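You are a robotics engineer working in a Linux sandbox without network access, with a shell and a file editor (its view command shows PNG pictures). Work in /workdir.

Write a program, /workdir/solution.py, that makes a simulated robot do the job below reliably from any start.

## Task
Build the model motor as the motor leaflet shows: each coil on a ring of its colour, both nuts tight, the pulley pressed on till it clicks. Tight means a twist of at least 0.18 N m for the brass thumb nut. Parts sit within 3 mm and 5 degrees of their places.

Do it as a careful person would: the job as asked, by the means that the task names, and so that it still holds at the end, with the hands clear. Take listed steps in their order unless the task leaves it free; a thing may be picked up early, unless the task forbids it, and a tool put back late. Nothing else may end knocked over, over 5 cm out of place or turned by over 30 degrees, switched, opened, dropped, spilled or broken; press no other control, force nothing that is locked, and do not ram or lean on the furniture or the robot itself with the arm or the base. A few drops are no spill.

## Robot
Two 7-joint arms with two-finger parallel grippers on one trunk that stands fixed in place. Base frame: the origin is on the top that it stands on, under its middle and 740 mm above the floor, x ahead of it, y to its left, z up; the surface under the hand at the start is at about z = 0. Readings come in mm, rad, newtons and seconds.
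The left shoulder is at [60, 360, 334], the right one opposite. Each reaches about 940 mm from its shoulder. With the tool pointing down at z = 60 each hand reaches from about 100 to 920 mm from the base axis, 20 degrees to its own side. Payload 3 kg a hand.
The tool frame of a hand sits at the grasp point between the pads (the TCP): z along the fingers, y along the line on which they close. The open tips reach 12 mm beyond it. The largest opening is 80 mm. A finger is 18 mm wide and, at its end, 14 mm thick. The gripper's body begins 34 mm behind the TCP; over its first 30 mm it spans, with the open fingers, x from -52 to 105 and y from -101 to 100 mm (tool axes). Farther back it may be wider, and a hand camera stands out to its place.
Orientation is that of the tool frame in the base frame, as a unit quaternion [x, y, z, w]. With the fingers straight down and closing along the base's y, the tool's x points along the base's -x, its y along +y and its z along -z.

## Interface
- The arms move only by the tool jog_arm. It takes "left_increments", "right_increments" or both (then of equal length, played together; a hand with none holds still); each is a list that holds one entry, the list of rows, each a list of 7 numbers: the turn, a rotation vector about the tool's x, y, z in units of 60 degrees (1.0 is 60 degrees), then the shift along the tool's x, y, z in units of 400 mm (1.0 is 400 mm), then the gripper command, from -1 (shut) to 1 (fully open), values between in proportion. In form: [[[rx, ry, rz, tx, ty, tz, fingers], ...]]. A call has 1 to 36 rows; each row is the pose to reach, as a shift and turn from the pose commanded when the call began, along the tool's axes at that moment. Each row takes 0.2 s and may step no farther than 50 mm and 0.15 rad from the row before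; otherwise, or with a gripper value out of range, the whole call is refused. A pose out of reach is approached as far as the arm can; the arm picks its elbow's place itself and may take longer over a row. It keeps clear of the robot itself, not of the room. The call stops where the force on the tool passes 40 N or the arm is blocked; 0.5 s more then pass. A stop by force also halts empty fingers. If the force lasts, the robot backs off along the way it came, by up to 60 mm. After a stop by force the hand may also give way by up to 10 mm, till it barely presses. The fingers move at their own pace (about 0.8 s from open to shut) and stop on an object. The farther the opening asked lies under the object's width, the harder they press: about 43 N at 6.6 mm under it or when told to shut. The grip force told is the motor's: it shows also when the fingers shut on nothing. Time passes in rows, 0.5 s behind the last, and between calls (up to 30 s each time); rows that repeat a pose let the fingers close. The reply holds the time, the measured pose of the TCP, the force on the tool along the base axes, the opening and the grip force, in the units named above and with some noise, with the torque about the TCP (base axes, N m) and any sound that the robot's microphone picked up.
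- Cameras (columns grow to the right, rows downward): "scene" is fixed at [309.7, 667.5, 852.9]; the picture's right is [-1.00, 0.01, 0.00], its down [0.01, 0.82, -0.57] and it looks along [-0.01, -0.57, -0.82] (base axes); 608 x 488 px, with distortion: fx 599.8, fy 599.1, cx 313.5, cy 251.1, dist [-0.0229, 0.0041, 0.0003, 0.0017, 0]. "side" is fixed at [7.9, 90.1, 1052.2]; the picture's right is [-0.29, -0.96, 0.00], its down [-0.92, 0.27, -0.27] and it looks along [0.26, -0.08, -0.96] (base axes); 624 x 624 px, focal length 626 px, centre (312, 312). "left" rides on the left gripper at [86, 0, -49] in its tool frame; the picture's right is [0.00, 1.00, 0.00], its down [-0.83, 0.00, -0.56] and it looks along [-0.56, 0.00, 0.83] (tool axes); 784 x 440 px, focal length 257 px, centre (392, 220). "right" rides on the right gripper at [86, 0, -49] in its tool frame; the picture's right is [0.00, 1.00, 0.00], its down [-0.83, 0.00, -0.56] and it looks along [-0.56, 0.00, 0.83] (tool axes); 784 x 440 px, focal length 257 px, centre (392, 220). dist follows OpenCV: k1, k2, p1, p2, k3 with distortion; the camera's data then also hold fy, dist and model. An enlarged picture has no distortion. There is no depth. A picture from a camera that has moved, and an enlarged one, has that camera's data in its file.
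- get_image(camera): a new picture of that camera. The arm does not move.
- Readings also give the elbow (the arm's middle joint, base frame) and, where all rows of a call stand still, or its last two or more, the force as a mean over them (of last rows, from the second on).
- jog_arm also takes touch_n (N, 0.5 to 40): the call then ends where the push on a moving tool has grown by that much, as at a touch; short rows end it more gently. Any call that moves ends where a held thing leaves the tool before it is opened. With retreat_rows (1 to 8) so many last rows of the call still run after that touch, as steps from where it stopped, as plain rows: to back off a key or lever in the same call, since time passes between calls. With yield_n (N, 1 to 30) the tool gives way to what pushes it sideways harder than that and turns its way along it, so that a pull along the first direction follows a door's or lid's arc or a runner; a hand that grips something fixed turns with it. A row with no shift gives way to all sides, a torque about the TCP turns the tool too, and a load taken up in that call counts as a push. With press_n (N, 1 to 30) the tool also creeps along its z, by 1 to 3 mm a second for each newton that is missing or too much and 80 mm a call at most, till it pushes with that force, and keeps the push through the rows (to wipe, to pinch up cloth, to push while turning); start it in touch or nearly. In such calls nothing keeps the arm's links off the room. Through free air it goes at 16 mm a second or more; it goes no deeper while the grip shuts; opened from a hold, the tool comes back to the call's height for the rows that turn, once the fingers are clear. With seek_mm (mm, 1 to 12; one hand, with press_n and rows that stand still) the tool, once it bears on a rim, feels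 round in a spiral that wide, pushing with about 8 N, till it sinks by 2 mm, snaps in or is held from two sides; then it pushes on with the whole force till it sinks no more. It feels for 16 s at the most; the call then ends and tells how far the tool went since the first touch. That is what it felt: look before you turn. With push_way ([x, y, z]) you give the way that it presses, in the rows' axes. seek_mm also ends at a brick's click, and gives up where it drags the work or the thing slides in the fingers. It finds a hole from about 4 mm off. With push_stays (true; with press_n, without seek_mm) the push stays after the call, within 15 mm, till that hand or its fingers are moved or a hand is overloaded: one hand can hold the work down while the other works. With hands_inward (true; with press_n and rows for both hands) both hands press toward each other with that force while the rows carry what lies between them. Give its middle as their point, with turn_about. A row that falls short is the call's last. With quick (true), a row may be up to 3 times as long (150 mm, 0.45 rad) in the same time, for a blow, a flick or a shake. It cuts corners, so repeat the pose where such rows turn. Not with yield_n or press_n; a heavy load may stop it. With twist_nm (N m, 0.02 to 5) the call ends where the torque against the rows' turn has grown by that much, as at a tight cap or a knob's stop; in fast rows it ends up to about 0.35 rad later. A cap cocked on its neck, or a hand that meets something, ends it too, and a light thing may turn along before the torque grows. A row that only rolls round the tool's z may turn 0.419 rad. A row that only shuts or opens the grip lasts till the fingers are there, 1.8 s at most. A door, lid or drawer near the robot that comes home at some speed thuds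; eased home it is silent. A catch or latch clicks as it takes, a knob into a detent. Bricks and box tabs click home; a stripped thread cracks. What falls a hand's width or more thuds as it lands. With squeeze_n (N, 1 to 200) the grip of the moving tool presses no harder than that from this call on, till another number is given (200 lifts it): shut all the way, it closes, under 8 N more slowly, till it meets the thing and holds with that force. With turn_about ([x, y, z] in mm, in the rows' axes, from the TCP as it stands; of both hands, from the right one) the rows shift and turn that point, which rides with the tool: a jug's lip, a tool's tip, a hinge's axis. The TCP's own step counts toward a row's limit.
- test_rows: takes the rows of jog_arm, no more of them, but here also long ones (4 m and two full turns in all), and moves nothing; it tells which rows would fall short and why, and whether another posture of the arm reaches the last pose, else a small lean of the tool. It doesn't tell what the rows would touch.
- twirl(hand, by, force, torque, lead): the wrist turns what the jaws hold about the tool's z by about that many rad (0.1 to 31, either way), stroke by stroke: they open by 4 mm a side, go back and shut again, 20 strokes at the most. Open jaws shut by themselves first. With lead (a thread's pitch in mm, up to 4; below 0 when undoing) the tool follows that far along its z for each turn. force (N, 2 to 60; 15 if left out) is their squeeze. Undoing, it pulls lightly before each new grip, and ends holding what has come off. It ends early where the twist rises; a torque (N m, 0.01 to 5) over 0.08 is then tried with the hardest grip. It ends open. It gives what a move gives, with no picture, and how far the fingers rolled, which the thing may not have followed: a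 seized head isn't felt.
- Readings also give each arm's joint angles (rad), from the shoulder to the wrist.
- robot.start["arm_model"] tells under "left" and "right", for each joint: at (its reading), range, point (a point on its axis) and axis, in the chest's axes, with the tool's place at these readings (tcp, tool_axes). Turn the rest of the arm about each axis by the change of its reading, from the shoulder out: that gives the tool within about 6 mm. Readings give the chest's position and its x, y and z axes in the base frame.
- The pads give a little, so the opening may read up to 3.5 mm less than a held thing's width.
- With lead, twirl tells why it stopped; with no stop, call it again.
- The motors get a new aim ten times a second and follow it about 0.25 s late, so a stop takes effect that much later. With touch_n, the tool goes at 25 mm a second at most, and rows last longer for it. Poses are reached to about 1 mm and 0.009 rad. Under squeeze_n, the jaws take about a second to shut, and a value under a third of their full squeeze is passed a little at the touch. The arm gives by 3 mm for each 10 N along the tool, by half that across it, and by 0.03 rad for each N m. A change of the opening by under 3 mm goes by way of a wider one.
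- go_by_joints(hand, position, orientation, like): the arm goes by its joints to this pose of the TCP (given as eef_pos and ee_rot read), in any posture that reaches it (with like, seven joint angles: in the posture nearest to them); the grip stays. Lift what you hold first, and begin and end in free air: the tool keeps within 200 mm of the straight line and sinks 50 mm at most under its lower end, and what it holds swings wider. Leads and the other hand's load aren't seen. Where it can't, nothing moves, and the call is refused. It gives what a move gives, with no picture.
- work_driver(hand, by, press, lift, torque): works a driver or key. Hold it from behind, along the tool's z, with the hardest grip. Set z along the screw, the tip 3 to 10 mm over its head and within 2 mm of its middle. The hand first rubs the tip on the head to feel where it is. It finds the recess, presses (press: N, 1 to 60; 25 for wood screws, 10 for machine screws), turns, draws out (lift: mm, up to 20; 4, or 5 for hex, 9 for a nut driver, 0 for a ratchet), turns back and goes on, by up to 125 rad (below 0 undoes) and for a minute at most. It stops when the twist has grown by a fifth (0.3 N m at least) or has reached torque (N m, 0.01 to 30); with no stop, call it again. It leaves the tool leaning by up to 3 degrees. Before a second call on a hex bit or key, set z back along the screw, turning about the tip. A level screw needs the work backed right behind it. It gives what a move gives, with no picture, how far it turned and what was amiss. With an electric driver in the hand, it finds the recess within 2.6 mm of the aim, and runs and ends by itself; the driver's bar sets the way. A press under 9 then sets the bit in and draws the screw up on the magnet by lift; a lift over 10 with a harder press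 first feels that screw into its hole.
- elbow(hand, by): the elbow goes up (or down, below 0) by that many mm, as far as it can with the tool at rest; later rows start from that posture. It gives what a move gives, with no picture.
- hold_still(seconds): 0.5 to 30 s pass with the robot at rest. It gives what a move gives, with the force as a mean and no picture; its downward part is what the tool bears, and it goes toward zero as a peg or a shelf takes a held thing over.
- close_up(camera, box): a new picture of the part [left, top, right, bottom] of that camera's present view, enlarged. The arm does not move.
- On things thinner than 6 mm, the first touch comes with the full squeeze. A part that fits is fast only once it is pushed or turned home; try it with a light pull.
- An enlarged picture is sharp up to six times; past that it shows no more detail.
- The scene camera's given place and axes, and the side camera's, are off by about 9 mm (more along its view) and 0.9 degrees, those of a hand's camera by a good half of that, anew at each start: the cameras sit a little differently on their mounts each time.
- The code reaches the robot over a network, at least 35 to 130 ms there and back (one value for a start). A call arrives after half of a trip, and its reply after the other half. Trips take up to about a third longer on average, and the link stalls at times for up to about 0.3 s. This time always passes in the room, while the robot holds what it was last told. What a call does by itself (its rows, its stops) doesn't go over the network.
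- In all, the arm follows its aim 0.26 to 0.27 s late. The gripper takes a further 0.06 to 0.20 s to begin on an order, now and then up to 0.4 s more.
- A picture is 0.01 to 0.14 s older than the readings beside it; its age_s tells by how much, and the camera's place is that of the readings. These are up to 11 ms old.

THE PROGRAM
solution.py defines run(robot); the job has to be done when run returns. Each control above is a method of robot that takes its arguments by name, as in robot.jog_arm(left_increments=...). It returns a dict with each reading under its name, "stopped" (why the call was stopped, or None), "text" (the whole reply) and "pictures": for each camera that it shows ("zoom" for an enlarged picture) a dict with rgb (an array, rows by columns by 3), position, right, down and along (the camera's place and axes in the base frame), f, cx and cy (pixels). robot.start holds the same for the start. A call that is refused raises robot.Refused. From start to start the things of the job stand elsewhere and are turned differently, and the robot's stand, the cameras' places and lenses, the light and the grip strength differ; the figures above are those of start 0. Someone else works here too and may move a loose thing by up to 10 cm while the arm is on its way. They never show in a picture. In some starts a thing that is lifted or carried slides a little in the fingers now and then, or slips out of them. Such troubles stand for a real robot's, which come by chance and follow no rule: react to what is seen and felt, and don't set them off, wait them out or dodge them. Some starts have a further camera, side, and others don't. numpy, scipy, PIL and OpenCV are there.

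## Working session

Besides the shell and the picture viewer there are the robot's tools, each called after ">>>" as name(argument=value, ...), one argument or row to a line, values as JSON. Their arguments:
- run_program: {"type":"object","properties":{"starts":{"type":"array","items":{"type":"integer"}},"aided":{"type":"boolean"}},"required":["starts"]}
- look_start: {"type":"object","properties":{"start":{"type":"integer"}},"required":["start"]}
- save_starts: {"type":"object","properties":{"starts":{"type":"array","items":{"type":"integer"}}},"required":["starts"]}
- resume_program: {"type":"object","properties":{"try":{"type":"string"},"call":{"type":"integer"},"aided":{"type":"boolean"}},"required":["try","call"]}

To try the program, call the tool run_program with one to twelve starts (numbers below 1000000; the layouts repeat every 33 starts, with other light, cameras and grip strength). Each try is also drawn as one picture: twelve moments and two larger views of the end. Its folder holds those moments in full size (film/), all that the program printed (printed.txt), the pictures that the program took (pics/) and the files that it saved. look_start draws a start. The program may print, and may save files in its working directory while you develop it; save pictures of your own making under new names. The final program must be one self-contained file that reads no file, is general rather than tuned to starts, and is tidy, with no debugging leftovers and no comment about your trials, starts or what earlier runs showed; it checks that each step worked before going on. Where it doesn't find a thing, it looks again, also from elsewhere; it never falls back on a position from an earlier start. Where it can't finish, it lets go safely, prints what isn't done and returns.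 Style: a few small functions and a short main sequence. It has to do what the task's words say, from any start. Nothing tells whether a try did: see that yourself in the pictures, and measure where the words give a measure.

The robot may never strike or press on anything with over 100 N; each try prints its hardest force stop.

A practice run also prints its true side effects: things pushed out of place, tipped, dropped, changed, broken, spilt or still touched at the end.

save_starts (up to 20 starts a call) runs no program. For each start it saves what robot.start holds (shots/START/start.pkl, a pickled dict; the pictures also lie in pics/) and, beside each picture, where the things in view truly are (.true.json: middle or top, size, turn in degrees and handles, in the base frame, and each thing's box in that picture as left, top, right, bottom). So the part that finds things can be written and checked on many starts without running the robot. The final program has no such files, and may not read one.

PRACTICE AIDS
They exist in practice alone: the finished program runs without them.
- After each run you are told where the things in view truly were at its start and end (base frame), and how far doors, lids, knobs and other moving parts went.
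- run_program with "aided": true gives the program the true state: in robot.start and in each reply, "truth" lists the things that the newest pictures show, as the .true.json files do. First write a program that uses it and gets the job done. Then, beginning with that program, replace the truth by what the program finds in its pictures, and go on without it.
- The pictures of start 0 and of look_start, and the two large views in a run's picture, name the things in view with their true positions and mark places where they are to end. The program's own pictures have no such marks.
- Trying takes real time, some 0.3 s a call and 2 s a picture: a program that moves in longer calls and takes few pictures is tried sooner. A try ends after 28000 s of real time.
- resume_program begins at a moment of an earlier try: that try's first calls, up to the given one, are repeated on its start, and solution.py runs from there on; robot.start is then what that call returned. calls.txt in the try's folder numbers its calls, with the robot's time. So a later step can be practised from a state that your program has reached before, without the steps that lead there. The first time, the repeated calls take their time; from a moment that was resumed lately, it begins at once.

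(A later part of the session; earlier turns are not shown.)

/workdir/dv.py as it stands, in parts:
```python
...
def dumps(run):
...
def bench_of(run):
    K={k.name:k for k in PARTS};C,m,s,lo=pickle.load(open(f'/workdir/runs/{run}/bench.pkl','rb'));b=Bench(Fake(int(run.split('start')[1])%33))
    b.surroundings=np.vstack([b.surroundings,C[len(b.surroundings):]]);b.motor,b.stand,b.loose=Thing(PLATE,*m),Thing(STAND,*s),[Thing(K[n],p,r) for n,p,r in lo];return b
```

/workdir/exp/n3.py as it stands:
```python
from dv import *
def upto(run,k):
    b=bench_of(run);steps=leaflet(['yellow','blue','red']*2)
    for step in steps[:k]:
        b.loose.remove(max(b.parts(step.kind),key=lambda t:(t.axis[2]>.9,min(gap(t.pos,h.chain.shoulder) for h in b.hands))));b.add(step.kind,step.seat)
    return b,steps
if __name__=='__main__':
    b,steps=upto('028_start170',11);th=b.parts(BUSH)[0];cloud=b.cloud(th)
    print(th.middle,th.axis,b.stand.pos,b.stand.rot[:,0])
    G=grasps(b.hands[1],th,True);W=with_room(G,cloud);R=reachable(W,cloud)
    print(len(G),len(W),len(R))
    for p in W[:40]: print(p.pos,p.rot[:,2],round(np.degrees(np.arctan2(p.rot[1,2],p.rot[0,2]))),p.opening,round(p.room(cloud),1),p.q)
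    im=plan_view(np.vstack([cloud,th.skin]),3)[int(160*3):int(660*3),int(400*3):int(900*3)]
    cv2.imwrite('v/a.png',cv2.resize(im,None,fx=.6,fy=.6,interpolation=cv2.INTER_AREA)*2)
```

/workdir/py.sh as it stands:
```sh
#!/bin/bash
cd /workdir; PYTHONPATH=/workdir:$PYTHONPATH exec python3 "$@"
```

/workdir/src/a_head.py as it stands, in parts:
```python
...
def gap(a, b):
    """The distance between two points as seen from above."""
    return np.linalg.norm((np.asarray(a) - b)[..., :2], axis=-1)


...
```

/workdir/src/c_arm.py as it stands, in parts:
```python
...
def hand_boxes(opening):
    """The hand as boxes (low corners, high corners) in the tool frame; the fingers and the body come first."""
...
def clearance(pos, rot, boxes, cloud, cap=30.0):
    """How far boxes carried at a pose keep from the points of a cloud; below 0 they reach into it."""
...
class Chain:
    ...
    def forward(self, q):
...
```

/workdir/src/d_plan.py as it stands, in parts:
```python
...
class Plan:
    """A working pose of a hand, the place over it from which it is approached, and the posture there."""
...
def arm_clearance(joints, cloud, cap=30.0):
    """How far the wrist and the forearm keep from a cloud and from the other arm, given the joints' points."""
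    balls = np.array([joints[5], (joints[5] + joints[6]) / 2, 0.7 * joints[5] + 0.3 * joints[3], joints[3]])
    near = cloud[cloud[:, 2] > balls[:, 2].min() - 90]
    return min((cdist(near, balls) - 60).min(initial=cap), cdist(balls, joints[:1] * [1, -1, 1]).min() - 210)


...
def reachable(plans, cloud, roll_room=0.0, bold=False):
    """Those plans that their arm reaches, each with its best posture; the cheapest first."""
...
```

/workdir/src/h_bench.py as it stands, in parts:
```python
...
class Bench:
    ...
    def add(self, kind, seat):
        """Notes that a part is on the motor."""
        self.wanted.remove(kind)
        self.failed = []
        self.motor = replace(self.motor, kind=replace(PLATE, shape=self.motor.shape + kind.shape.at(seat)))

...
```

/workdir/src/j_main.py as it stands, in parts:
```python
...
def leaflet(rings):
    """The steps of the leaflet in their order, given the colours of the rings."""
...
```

```bash
cd /workdir; sed -n '/#24[0-9] /,/#259/p' runs/029_start208/log.txt | cut -c1-200 | head -24; cat > exp/r2.py <<'EOF'
from n3 import *
b=bench_of('029_start208');steps=leaflet(['yellow','blue','red']*2)
for s in steps[:3]: b.add(s.kind,s.seat)
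D=[d for d in dumps('029_start208') if d.tag=='close' and gap(d.guess.pos,np.array([133,267,0]))<10][0]
rot=D.vs[0]['tool'][1];h=b.hands[1];print(rot[:,2])
cloud=b.cloud()
for x in (134,180,230,280,310,330):
    pos=np.array([x,265.5+(x-134)/15,78.]);P=reachable([Plan(h,pos,rot,pos)],b.surroundings[:10])[0]
    J=h.chain.forward(P.q[None])[2][0]
    print(x,round(clearance(pos,rot,hand_boxes(29.),cloud),1),round(clearance(pos,rot,hand_boxes(29.),b.motor.skin),1),round(arm_clearance(J,cloud),1),J[5],J[6])
EOF
./py.sh exp/r2.py
```

```text
  #240 go_by_joints right REFUSED it found no way there; nothing moved [133. 266. 117.] [0.68, 0.64, 0.74, 2.11, 0.18, 0.27, -1.27]
  #242 t302.3 jog_arm r [0. 0. 0.]  -> [338.0, 41.7, 88.3] F[0.1, 0.4, -0.5] T0.0 w36.2 g0.1  
  #243 t303.8 go_by_joints r   -> [370.7, 42.0, 150.5] F[0.6, 0.8, -0.3] T0.01 w36.2 g0.0 dq 0.01 
  #244 t306.7 go_by_joints r   -> [369.8, 153.4, 149.7] F[-0.4, -0.3, -0.2] T0.0 w36.2 g0.0 dq 0.01 
  #245 t308.9 go_by_joints r   -> [369.9, 265.4, 150.1] F[0.9, 0.2, 0.6] T0.01 w36.2 g0.0 dq 0.03 
  #246 t310.6 go_by_joints r   -> [133.6, 265.1, 76.9] F[-0.7, 0.3, 0.1] T0.0 w36.2 g0.1 dq 0.04 
   plan right bold tilt 58 cost 30 open 36 [132.4 267.4  12. ]
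  #248 t311.7 jog_arm r [-8.5  0.   5.3] {'touch_n': 8} -> [133.4, 265.8, 66.1] F[0.1, 0.4, 0.6] T0.01 w36.2 g0.1  
  #249 close_up r {'box': [276, 273, 508, 404]} pic 58 
   close look yellow coil [ 0.5 -0.  -0. ] 0 0.88
  #250 t312.9 go_by_joints r   -> [134.9, 265.7, 52.4] F[0.1, -0.7, -0.5] T-0.05 w36.2 g0.1 dq 0.04 
  #251 t314.6 jog_arm r [-21.2   0.   13.2] {'touch_n': 8} -> [133.5, 266.0, 27.6] F[-0.2, 0.3, -0.7] T0.0 w36.2 g0.0  
  #252 t315.6 jog_arm r [0. 0. 0.]  -> [133.5, 265.9, 27.5] F[-0.5, -0.1, 1.0] T0.0 w29.3 g23.2  
  #253 t316.9 jog_arm r [12.7  0.  -7.9] {'touch_n': 8} -> [134.8, 265.1, 41.8] F[-0.7, 0.3, 0.0] T0.0 w29.3 g23.3  
  #254 t317.9 jog_arm r [ 29.7   0.  -18.5]  -> [134.3, 265.5, 76.3] F[0.0, 0.0, -0.7] T-0.01 w29.3 g22.3  
  #256 t319.7 go_by_joints r   -> [329.6, 278.1, 79.7] F[-0.2, 0.4, -0.6] T0.02 w29.3 g23.2 dq 0.06 ['stopped (right hand): the force on the tool passed its limit at 40 N (the readings are from after 
TROUBLE the arm met something on its way
  #258 t321.6 go_by_joints r   -> [330.0, 278.1, 199.5] F[0.9, -0.2, 0.1] T0.0 w29.3 g23.0 dq 0.02 
  #259 t323.3 go_by_joints r   -> [414.7, 47.4, 199.5] F[0.7, 0.3, 1.0] T-0.02 w29.3 g22.9 dq 0.01 
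[-0.54  0.65 -0.53]
134 8.7 30.0 30.0 [185.2  131.23 251.04] [188.48 200.7  131.22]
180 20.9 20.9 30.0 [229.19 130.84 248.89] [234.48 203.76 131.22]
230 5.0 5.0 28.2 [270.29 111.86 230.82] [284.48 207.1  131.22]
280 3.1 3.1 19.6 [319.47 110.71 226.21] [334.48 210.43 131.22]
310 5.4 5.4 27.1 [349.2  110.48 223.77] [364.48 212.43 131.22]
330 0.1 0.1 30.0 [369.08 110.47 222.24] [384.48 213.76 131.22]
```

```bash
cd /workdir && ls && wc -l src/*.py && cat mk.sh ed.py && cat src/a_head.py src/b_kit.py
```

```text
__pycache__
dv.py
ed.py
exp
lg.sh
mk.sh
mont.py
pics
py.sh
runs
shots
solution.py
src
start0
tr.sh
truth.py
v
vis0.py
   71 src/a_head.py
  156 src/b_kit.py
  166 src/c_arm.py
  128 src/d_plan.py
   46 src/dev.py
  183 src/e_see.py
   75 src/f_map.py
  150 src/g_find.py
  196 src/h_bench.py
  318 src/i_handle.py
   79 src/j_main.py
 1568 total
#!/bin/bash
# mk.sh exp.py : dev build
cd /workdir; cat src/[a-z]_*.py src/dev.py "$@" > solution.py; python3 -m py_compile solution.py && echo built
def sub(f,a,b):
    f=[x for x in __import__('glob').glob('/workdir/src/*.py') if x.split('/')[-1].startswith(f+'_')][0] if len(f)==1 else f
    s=open(f).read();assert s.count(a)==1,(f,a,s.count(a));open(f,'w').write(s.replace(a,b))
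def between(f,a,b,new):
    f=[x for x in __import__('glob').glob('/workdir/src/*.py') if x.split('/')[-1].startswith(f+'_')][0] if len(f)==1 else f
    s=open(f).read();i=s.index(a);j=s.index(b,i+1) if b else len(s);open(f,'w').write(s[:i]+new+s[j:])
"""Builds the model motor of the leaflet with two arms, guided by the hand cameras and by touch.

Lengths are in mm and the base frame, unless said otherwise. A pose is a position and a rotation matrix.
"""
from collections import Counter
from dataclasses import dataclass, field, replace
from functools import cache, cached_property
from itertools import product

import cv2
import numpy as np
from scipy.ndimage import gaussian_filter1d, map_coordinates
from scipy.spatial import KDTree
from scipy.spatial.distance import cdist
from scipy.spatial.transform import Rotation

UP = np.array([0.0, 0.0, 1.0])


class Trouble(Exception):
    """A step did not work."""


def unit(v):
    return v / (np.linalg.norm(v, axis=-1, keepdims=True) + 1e-12)


def turn(axis, degrees):
    return Rotation.from_euler(axis, degrees, degrees=True).as_matrix()


def spin(vector):
    return Rotation.from_rotvec(vector).as_matrix()


def swing(a, b):
    """The shortest rotation that takes direction a to direction b."""
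    return Rotation.align_vectors([b], [a])[0].as_matrix()


def angle(a, b):
    return np.degrees(np.arccos(np.clip(np.dot(unit(a), unit(b)), -1, 1)))


def gap(a, b):
    """The distance between two points as seen from above."""
    return np.linalg.norm((np.asarray(a) - b)[..., :2], axis=-1)


def pointing(yaw, tilt=0.0):
    """Fingers down, turned about the vertical, then leant so that the camera rises."""
    return turn("z", yaw) @ np.diag([-1.0, 1.0, -1.0]) @ turn("y", tilt)


def ring(radius, count):
    t = np.linspace(0, 2 * np.pi, count, endpoint=False)
    return radius * np.stack([np.cos(t), np.sin(t), 0 * t], 1)

def line(a, b):
    """Points along a line, each with the stretch of line that it stands for."""
    a, b = np.array(a, float), np.array(b, float)
    count = int(np.linalg.norm(b - a) ** 0.6) + 1
    return np.c_[a + (np.arange(count)[:, None] + 0.5) / count * (b - a), np.tile((b - a) / count, (count, 1))]


def grid(centre, reach, step):
    """Points on a level plane about a centre."""
    x, y = (np.arange(-(r // step), r // step + 1) * step for r in np.broadcast_to(reach, 2))
    return centre + np.stack(np.meshgrid(x, y, [0.0]), -1).reshape(-1, 3)


# ---------------------------------------------------------------- the kit

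CORES = ring(44, 6)
STUDS = np.array([[0.0, 85.0, 0.0], [0.0, -85.0, 0.0]])
SLAB_TOP = 20.0  # of the motor's base plate and of the wooden stand


@dataclass(frozen=True)
class Shape:
    """Upright rods (x, y, radius, bottom, top), blocks (half x, half y, bottom, top), round edges (x, y, radius, z)."""
    rods: tuple = ()
    blocks: tuple = ()
    circles: tuple = ()

    def __add__(self, other):
        return Shape(self.rods + other.rods, self.blocks + other.blocks, self.circles + other.circles)

    def at(self, *places):
        """The shape at each of some places; blocks only change their height."""
        return Shape(tuple((a + x, b + y, r, low + z, top + z) for x, y, z in places for a, b, r, low, top in self.rods),
                     tuple((a, b, low + z, top + z) for x, y, z in places for a, b, low, top in self.blocks),
                     tuple((a + x, b + y, r, c + z) for x, y, z in places for a, b, r, c in self.circles))

    @cached_property
    def height(self):
        return max(solid[-1] for solid in self.rods + self.blocks)

    @cached_property
    def skin(self):
        """Points all over the surface."""
        points = []
        for x, y, radius, bottom, top in self.rods:
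            for z in np.linspace(bottom, top, int((top - bottom) / 7) + 2):
                points.append(ring(radius, max(8, int(radius * 1.3))) + [x, y, z])
            points += [ring(r, int(r) + 1) + [x, y, top] for r in np.arange(0, radius - 4, 8)]
        for a, b, bottom, top in self.blocks:
            face = np.array(list(product(np.linspace(-a, a, int(a / 4) + 1), np.linspace(-b, b, int(b / 4) + 1), [0])))
            rim = face[(abs(face[:, 0]) == a) | (abs(face[:, 1]) == b)]
            points += [face + top * UP, rim + (bottom + top) / 2 * UP, rim + bottom * UP]
        return np.vstack(points)

    @cached_property
    def rims(self):
        """The sharp edges, in the form that line gives."""
        parts = []
        for x, y, radius, z in self.circles:
            points = ring(radius, int(7 * radius ** 0.5))
            parts.append(np.c_[points + [x, y, z], np.cross(UP, points) * 2 * np.pi / len(points)])
        for a, b, *levels in self.blocks:
            corners = [(a, b), (-a, b), (-a, -b), (a, -b), (a, b)]
            parts += [line((*p, z), (*q, z)) for p, q in zip(corners, corners[1:]) for z in levels]
        return np.vstack(parts)


def turned(*profile):
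    """A round shape, from the corners (radius, z) of its profile."""
    rods = tuple((0, 0, max(r, s), z, top) for (r, z), (s, top) in zip(profile, profile[1:]) if top > z)
    return Shape(rods, (), tuple((0, 0, *corner) for corner in profile))


def block(half_x, half_y, top):
    return Shape(blocks=((half_x, half_y, 0, top),))


@dataclass(eq=False)
class Kind:
    """What is known of one kind of thing."""
    name: str
    shape: Shape
    tints: tuple = ()  # the tints that show within reach of its middle, each with at least that share
    reach: float = 0.0
    share: float = 0.3
    tilts: tuple = (0, 90)  # in which it can rest; with one over 90 among them, its two ends differ
    width: float = 0.0  # between the pads
    waist: float = 0.0  # where on its axis it is gripped
    ledge: float = 0.0  # the finger tips stay this far over its foot

    @property
    def small(self):
        return 0 < self.reach < 18 and not self.shape.blocks

    @property
    def reversible(self):
        return max(self.tilts) <= 90


BOBBIN = turned((5.4, 0.9), (6.3, 0), (15, 0.35), (15, 2.3), (14.2, 2.8), (14.2, 21.3), (15, 21.5), (15, 23.5), (6.3, 24),
                (5.4, 23.1))
COILS = {tint: Kind(f"{tint} coil", BOBBIN, (tint,), 15, 0.1, width=30, waist=12, ledge=12)
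         for tint in ("red", "yellow", "blue")}
BUSH = Kind("bush", turned((4.2, 1), (5.4, 0), (6.8, 0), (7.8, 1), (7.8, 8), (11.8, 8), (11.8, 17), (10.9, 18), (5.4, 18),
                           (4.2, 17)), ("bronze",), 12, tilts=(0, 63, 90, 180), width=24, waist=13, ledge=9.5)
NUT = Kind("nut", turned((3.2, 0.9), (4.2, 0), (7, 0), (7, 5.5), (12.9, 5.5), (12.9, 14.4), (12.4, 15), (4.2, 15),
                         (3.2, 14.1)), ("yellow",), 13, tilts=(0, 90, 180), width=26, waist=10, ledge=5)
PULLEY = Kind("pulley", turned((3.1, 1.3), (4.2, 0), (17, 0), (17, 3), (12, 7), (12, 9), (17, 13), (17, 16), (4.2, 16),
                               (3.1, 14.7)), ("orange",), 17, width=34, waist=8, ledge=1.5)
SPACER = Kind("spacer", turned((4.1, 0), (8, 0.25), (8, 59.75), (4.1, 60)), width=16, waist=49)
ROTOR = Kind("rotor", turned((4, 0), (4, 16), (11, 16), (11, 37), (58, 37), (58, 43), (11, 43), (11, 63), (4, 63),
                             (4, 92), (3, 92), (3, 103), (2, 104)),
             ("red", "green"), 54, 0.02, (0, 34, 132), width=8, waist=82)
BRIDGE = Kind("bridge", block(16, 100, 10) + turned((8.2, 10)) + turned((3.8, 10)).at(*STUDS),
              ("green",), 16, 0.4, (0, 6, -6, 14, -14), width=32, waist=5, ledge=1.5)
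PLATE = Kind("base plate", block(75, 105, SLAB_TOP) + turned((8, 19.6)) + turned((3, 20), (3, 100)).at(*STUDS)
             + turned((18.3, 20), (13.1, 20), (5, 20), (5, 44), (3.5, 46)).at(*CORES), tuple(COILS), 62, 0.012, (0,))
STAND = Kind("stand", block(94, 94, SLAB_TOP), ("wood",), 90, 0.4, (0,))
PARTS = [ROTOR, BRIDGE, PULLEY] + 2 * [*COILS.values(), BUSH, NUT, SPACER]


@dataclass(eq=False)
class Thing:
    """A thing at a pose; its origin is the middle of its foot when it stands as in the leaflet."""
    kind: Kind
    pos: np.ndarray
    rot: np.ndarray = field(default_factory=lambda: np.eye(3))
    score: float = 0.0  # how well the last pictures bore it out

    @property
    def shape(self):
        return self.kind.shape

    @property
    def axis(self):
        return self.rot[:, 2]

    @property
    def middle(self):
        return self.at(self.shape.height / 2 * UP)

    @property
    def skin(self):
        return self.at(self.shape.skin)

    @property
    def span(self):
        """How wide it is between the pads, when it is given in the tool frame."""
        return self.shape.height if abs(self.axis[1]) > 0.7 else self.kind.width

    def at(self, points):
        return self.pos + np.asarray(points, float) @ self.rot.T

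    def moved(self, pos, rot=np.eye(3)):
        """The same thing, carried by a frame that goes from the origin to this pose."""
        return replace(self, pos=pos + rot @ self.pos, rot=rot @ self.rot)

    def within(self, pos, rot):
        """The same thing, given in the frame that has this pose."""
        return self.moved(-rot.T @ pos, rot.T)

    def reversed(self):
        return replace(self, pos=self.at(self.shape.height * UP), rot=self.rot @ turn("x", 180))

    def covers(self, points):
        """Which points lie over or under its first block."""
        return (abs((points - self.pos) @ self.rot)[..., :2] < self.shape.blocks[0][:2]).all(-1)
```

```bash
cd /workdir && cat src/c_arm.py src/d_plan.py
```

```text
# ---------------------------------------------------------------- arms and hands

PAD = np.array([0.0, 0.0, 3.0])  # the pads' middle in the tool frame


@cache
def hand_boxes(opening):
    """The hand as boxes (low corners, high corners) in the tool frame; the fingers and the body come first."""
    w, boxes = opening / 2, []
    for out, back, front in ((15, -6, 12), (21, -14, -6), (27, -34, -14)):
        boxes += [(-10, w, back, 10, w + out, front), (-10, -w - out, back, 10, -w, front)]
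    boxes += [(-20, -102, -112, 20, 102, -34), (-32, -60, -112, 32, 60, -70), (-53, -17, -84, 0, 17, -45),
              (74, -16, -84, 109, 16, -48), (0, -8, -98, 80, 8, -68), (-47, -92, -150, 47, 92, -107)]
    boxes = np.array(boxes, float)
    return boxes[:, :3], boxes[:, 3:]


def clearance(pos, rot, boxes, cloud, cap=30.0):
    """How far boxes carried at a pose keep from the points of a cloud; below 0 they reach into it."""
    low, high = boxes
    local = (cloud - pos) @ rot
    local = local[((local > low.min(0) - cap) & (local < high.max(0) + cap)).all(1)]
    over = np.maximum(low - local[:, None], local[:, None] - high)
    return (np.linalg.norm(np.maximum(over, 0), axis=2) + np.minimum(over.max(2), 0)).min(initial=cap)


def lowest(pos, rot, boxes):
    return pos[2] + np.minimum(boxes[0] * rot[2], boxes[1] * rot[2]).sum(1).min()


class Chain:
    """An arm's kinematics, for many postures at once."""

    def __init__(self, model, chest):
        self.zero = np.array(model["at"])
        self.low, self.high = np.array(model["range"]).T
        self.points, self.axes = np.array(model["point"]) + chest, unit(np.array(model["axis"]))
        self.tcp, self.tool = np.array(model["tcp"]) + chest, np.array(model["tool_axes"]).T
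        self.shoulder = self.points[0]

    def forward(self, q):
        rot, shift, points, axes = np.tile(np.eye(3), (len(q), 1, 1)), 0.0, [], []
        for k in range(7):
            points.append(rot @ self.points[k] + shift)
            axes.append(rot @ self.axes[k])
            rot = rot @ spin((q[:, k] - self.zero[k])[:, None] * self.axes[k])
            shift = points[-1] - rot @ self.points[k]
        return rot @ self.tcp + shift, rot @ self.tool, np.stack(points, 1), np.stack(axes, 1)

    def strain(self, q):
        """How far each joint is toward its stop, from -1 to 1."""
        return (2 * q - self.low - self.high) / (self.high - self.low)

    def solve(self, pos, rot, q, steps=40):
        """Postures near q for these poses, kept off the stops, and which of them reach."""
        for step in range(steps):
            now, facing, points, axes = self.forward(q)
            error = np.c_[(pos - now) / 300, Rotation.from_matrix(rot @ facing.transpose(0, 2, 1)).as_rotvec()]
            columns = np.concatenate([np.cross(axes, now[:, None] - points) / 300, axes], 2)
            jacobian = columns.transpose(0, 2, 1)
            inverse = columns @ np.linalg.inv(jacobian @ columns + 1e-3 * np.eye(6))
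            ease = -0.2 * self.strain(q) ** 9 * (step < steps - 6)
            change = ease + (inverse @ (error[..., None] - jacobian @ ease[..., None]))[..., 0]
            change *= np.minimum(1, 0.4 / (abs(change).max(1, keepdims=True) + 1e-9))
            q = np.clip(q + change, self.low + 0.03, self.high - 0.03)
        return q, np.linalg.norm(error, axis=1) < 0.006

    def seeds(self, pos, bold):
        """Postures to search from, and for which position each is: the elbow up or out, if bold the wrist over too."""
        out, over = np.array([(0.9, -0.8, -0.9, 2.4, -0.7, 0.9), (0, 0.35, 0, 2.9, 2.3, 0)])
        mirror = [-1, 1, -1, 1, -1, 1]
        arms = (0, 0, 0, 2.4, 0, 0.9), out, out * mirror, over, over * mirror
        postures = np.array([(*arm, roll) for arm in arms for roll in (-2.2, 0.6)])
        owner, pick = np.nonzero((bold & (gap(pos, self.shoulder) < 230))[:, None] | (postures[:, 3] < over[3]))
        x, y, _ = (pos[owner] - self.shoulder).T
        return postures[pick] + np.outer(np.arctan2(y, x) * np.sign(self.axes[0, 2]), np.eye(7)[0]), owner


class Hand:
    """One arm with its gripper and camera, and the last readings of them."""

    def __init__(self, robot, side):
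        self.robot, self.side = robot, side
        self.chain = Chain(robot.start["arm_model"][side], np.array(robot.start["chest position"]))
        self.mount = np.zeros(6)  # the camera's shift and turn from its given place
        self.white = np.ones(3)
        self.held = None  # the held thing, in the tool frame
        self.opening = 80.0
        self.read(robot.start)

    def read(self, reply, aim=None):
        """Takes in a reply; aim is the pose last commanded, where that is known."""
        self.pos = np.array(reply[f"{self.side}_eef_pos"])
        self.rot = Rotation.from_quat(reply[f"{self.side}_ee_rot"]).as_matrix()
        self.q = np.array(reply[f"{self.side}_joint angles"])
        self.force = np.array(reply[f"{self.side}_contact_force"])
        self.width = reply[f"{self.side}_width"]
        self.aim = aim if aim and np.linalg.norm(aim[0] - self.pos) < 5 else (self.pos, self.rot)
        if self.held and (self.width < self.held.span - 5 or "left the tool" in str(reply["stopped"])):
            self.held = None
            raise Trouble("it slipped out of the fingers")
        return reply

    def rows(self, pos, rot, step=40.0, rest=0):
        shift = self.aim[1].T @ (pos - self.aim[0])
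        twist = Rotation.from_matrix(self.aim[1].T @ rot).as_rotvec()
        count = int(min(max(np.linalg.norm(shift) / step, np.linalg.norm(twist) / 0.14) + 1, 36 - rest))
        parts = np.minimum(np.arange(1, count + rest + 1) / count, 1)
        rows = [[*(t * twist / np.radians(60)), *(t * shift / 400), self.opening / 40 - 1] for t in parts]
        return {f"{self.side}_increments": [np.array(rows).tolist()]}

    def jog(self, pos=None, rot=None, step=40.0, rest=0, **options):
        """Goes straight to a pose; what is left out of it stays as it is."""
        start = self.aim[0]
        pos, rot = start if pos is None else pos, self.aim[1] if rot is None else rot
        reply = self.robot.jog_arm(**self.rows(pos, rot, step, rest), **options)
        if "press_n" in options or "yield_n" in options:
            return self.read(reply)
        if reply["stopped"]:
            way = unit(pos - start)
            pos = start + way * np.dot(reply[f"{self.side}_eef_pos"] - start, way)
        return self.read(reply, (pos, rot))

    def may_reach(self, pos, rot):
        return "no clear posture" not in str(self.robot.test_rows(**self.rows(pos, rot)))

    def can_jog(self, pos, rot):
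        return f"{self.side} hand would fall short" not in str(self.robot.test_rows(**self.rows(pos, rot)))

    def fingers(self, opening, **options):
        self.opening = float(np.clip(opening, 0, 80))
        return self.jog(**options)

    def ease(self, pos, rot):
        """Goes to a pose slowly; nothing should be in the way."""
        self.jog(pos, rot, step=10, touch_n=8)
        if np.linalg.norm(self.pos - pos) > 3.5:
            raise Trouble("the hand did not get all the way")

    def release(self, spare=10.0):
        if self.held:
            width, self.held = self.held.span, None
            self.fingers(width + spare)

    def go(self, pos, rot, q=None):
        """Goes to a pose by the joints, which is also the most exact way; False if the robot refuses."""
        try:
            reply = self.robot.go_by_joints(hand=self.side, position=pos.tolist(),
                                            orientation=Rotation.from_matrix(rot).as_quat().tolist(),
                                            like=(self.q if q is None else q).tolist())
        except self.robot.Refused:
            return False
        if self.read(reply, (pos, rot))["stopped"]:
            raise Trouble("the arm met something on its way")
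        return np.linalg.norm(self.pos - pos) < 8

    def boxes(self):
        """The hand and what it holds, as boxes."""
        low, high = hand_boxes(self.width)
        if self.held:
            points = self.held.skin
            low, high = np.vstack([low, points.min(0)]), np.vstack([high, points.max(0)])
        return low, high


# ---------------------------------------------------------------- planning moves

@dataclass(eq=False)
class Plan:
    """A working pose of a hand, the place over it from which it is approached, and the posture there."""
    hand: Hand
    pos: np.ndarray
    rot: np.ndarray
    over: np.ndarray
    cost: float = 0.0
    q: np.ndarray = None
    opening: float = 80.0  # of the fingers, at its widest
    thing: Thing = None  # that it takes, or is to put in place
    held: Thing = None  # the same in the tool frame
    stroke: np.ndarray = None  # by which it pushes a thing

    def apart(self, other):
        """How much two plans for one thing differ, in mm and degrees together."""
        return (np.linalg.norm(self.pos - other.pos) + 40 * np.linalg.norm(self.rot - other.rot)
                + 0.5 * angle(self.held.axis, other.held.axis))

    def room(self, cloud):
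        """How far the hand keeps from a cloud on its way in."""
        return min(clearance(pos, self.rot, hand_boxes(self.opening), cloud) for pos in np.linspace(self.pos, self.over, 3))

    def resembles(self, other):
        return self.hand is other.hand and (abs(self.q - other.q) < [0.15] * 6 + [1.0]).all()


def robot_cloud(hands):
    """The robot's own fixed parts: the mast, and the arms' pedestals and shoulders."""
    mast = Shape(((0, 0, 50, 0, 110), (-30, 0, 35, 110, 500), (25, 0, 35, 70, 125)))
    pedestal = Shape(((-35, 0, 95, 0, 30), (0, 0, 94, 0, 270), (0, 0, 120, 270, 400)))
    return np.vstack([mast.skin] + [pedestal.skin + hand.chain.shoulder * [1, 1, 0] for hand in hands])


def arm_clearance(joints, cloud, cap=30.0):
    """How far the wrist and the forearm keep from a cloud and from the other arm, given the joints' points."""
    balls = np.array([joints[5], (joints[5] + joints[6]) / 2, 0.7 * joints[5] + 0.3 * joints[3], joints[3]])
    near = cloud[cloud[:, 2] > balls[:, 2].min() - 90]
    return min((cdist(near, balls) - 60).min(initial=cap), cdist(balls, joints[:1] * [1, -1, 1]).min() - 210)


def with_room(plans, cloud, least=0.5):
    """Those plans that leave the hand room on its way in, with the lack of room added to their cost."""
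    plans = [plan for plan in plans if lowest(plan.pos, plan.rot, hand_boxes(plan.opening)) > 0.8]
    if plans:
        cloud = cloud[KDTree([plan.pos[:2] for plan in plans]).query(cloud[:, :2])[0] < 220]
    rooms = [plan.room(cloud) for plan in plans]
    return [replace(plan, cost=plan.cost + 60 / (room + 3)) for plan, room in zip(plans, rooms) if room >= least]


def reachable(plans, cloud, roll_room=0.0, bold=False):
    """Those plans that their arm reaches, each with its best posture; the cheapest first."""
    found = []
    for hand in {plan.hand for plan in plans}:
        own, chain = [plan for plan in plans if plan.hand is hand], hand.chain
        seeds, owner = chain.seeds(np.array([plan.pos for plan in own]), bold)
        pos, rot, over = (np.array([getattr(plan, key) for plan in own])[owner] for key in ("pos", "rot", "over"))
        q, good = chain.solve(pos, rot, seeds)
        q_over, good_over = chain.solve(over, rot, q, steps=16)
        strain = np.maximum(abs(chain.strain(q)), abs(chain.strain(q_over)))
        strain[:, 6] += roll_room
        cost = (8 * (strain ** 12).sum(1) + 2 * abs(q[:, 2]) + 2 * abs(q[:, 4]) + 0.4 * abs(q_over - hand.q).max(1)
                + 2 * abs(q_over - q).max(1))
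        cost[~(good & good_over)] = np.inf
        joints, joints_over = chain.forward(q)[2], chain.forward(q_over)[2]
        for k, plan in enumerate(own):
            pick = np.where(owner == k, cost, np.inf).argmin()
            if owner[pick] == k and np.isfinite(cost[pick]):
                room = min(arm_clearance(j[pick], cloud) for j in (joints, joints_over))
                plan.q, plan.cost = q_over[pick], plan.cost + cost[pick] + 0.3 * (30 - room)
                found += [plan] if room > 0 else []
    return sorted(found, key=lambda plan: plan.cost)


def route_clearance(hand, postures, cloud):
    """The least room that the hand has when the joints go evenly from one posture to the next."""
    legs = [np.linspace(a, b, int(abs(b - a).max() * 10) + 3)[1:-1] for a, b in zip(postures, postures[1:])]
    pos, rot, joints, _ = hand.chain.forward(np.vstack(legs))
    boxes = hand.boxes()
    return min(min(clearance(p, r, boxes, cloud), lowest(p, r, boxes), arm_clearance(j, cloud) + 10)
               for p, r, j in zip(pos, rot, joints))


def steadied(hand, start, end, depth=3):
    """The stops after start, with more put in where the joints' even way would swing wide or tip a held thing."""
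    chain, q, middle = hand.chain, (start[2] + end[2])[None] / 2, (start[0] + end[0]) / 2
    (pos,), (rot,), _, _ = chain.forward(q)
    up = unit(start[1][2] + end[1][2])
    if not depth or (np.linalg.norm(pos - middle) < 45 and abs(start[2] - end[2])[:6].max() < 1.0
                     and angle(rot[2], up) < (7 if hand.held else 20)):
        return [end]
    places, upright = np.linspace(middle, [*pos[:2], middle[2]], 6), swing(rot @ up, UP) @ rot
    postures, good = chain.solve(places, upright[None], q.repeat(6, 0), steps=16)
    good &= gap(places, chain.shoulder) > min(gap(start[0], chain.shoulder), gap(end[0], chain.shoulder), 400) - 20
    stop = (places[good][0], upright, postures[good][0]) if good.any() else (pos, rot, q[0])
    return steadied(hand, start, stop, depth - 1) + steadied(hand, stop, end, depth - 1)


def routes(hand, goal):
    """Ways to a goal (position, rotation, posture) as lists of such stops: the direct one, then ever higher ones."""
    start = hand.pos, hand.rot, hand.q
    for level, ahead in product((0, 150, 200, 260, 340, 420), (-np.inf, 370)):
        stops = [start]
        for pos, rot, q in (start, goal):
            raised = np.maximum(pos, [ahead if abs(pos[1]) < 600 else -np.inf, -np.inf, level])
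            for outward in (0, 50, 100) if np.linalg.norm(raised - pos) > 20 else ():
                stop = raised + outward * unit((pos - hand.chain.shoulder) * [1, 1, 0])
                (posture,), (good,) = hand.chain.solve(stop[None], rot[None], q[None], steps=16)
                if good:
                    stops.append((stop, rot, posture))
                    break
        yield [stop for leg in zip(stops, stops[1:] + [goal]) for stop in steadied(hand, *leg)]


def travel(plan, cloud):
    """Takes the hand to the place over a plan by the lowest way that is well clear; False if there is no way."""
    hand, ways = plan.hand, []
    ends = min(clearance(p, r, hand.boxes(), cloud) for p, r in ((hand.pos, hand.rot), (plan.over, plan.rot)))
    for stops in routes(hand, (plan.over, plan.rot, plan.q)):
        ways.append((route_clearance(hand, [hand.q] + [stop[2] for stop in stops], cloud), stops))
        if ways[-1][0] > min(22, ends - 3):
            break
    room, stops = max(ways, key=lambda way: way[0])
    if room <= min(22, ends - 3): log("   poor route", hand.side, hand.pos, plan.over, round(ends), [round(w[0]) for w in ways], hand.q.round(2).tolist(), plan.q.round(2).tolist())
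    return room > min(8, ends - 3) and all(hand.go(*stop) for stop in stops)
```

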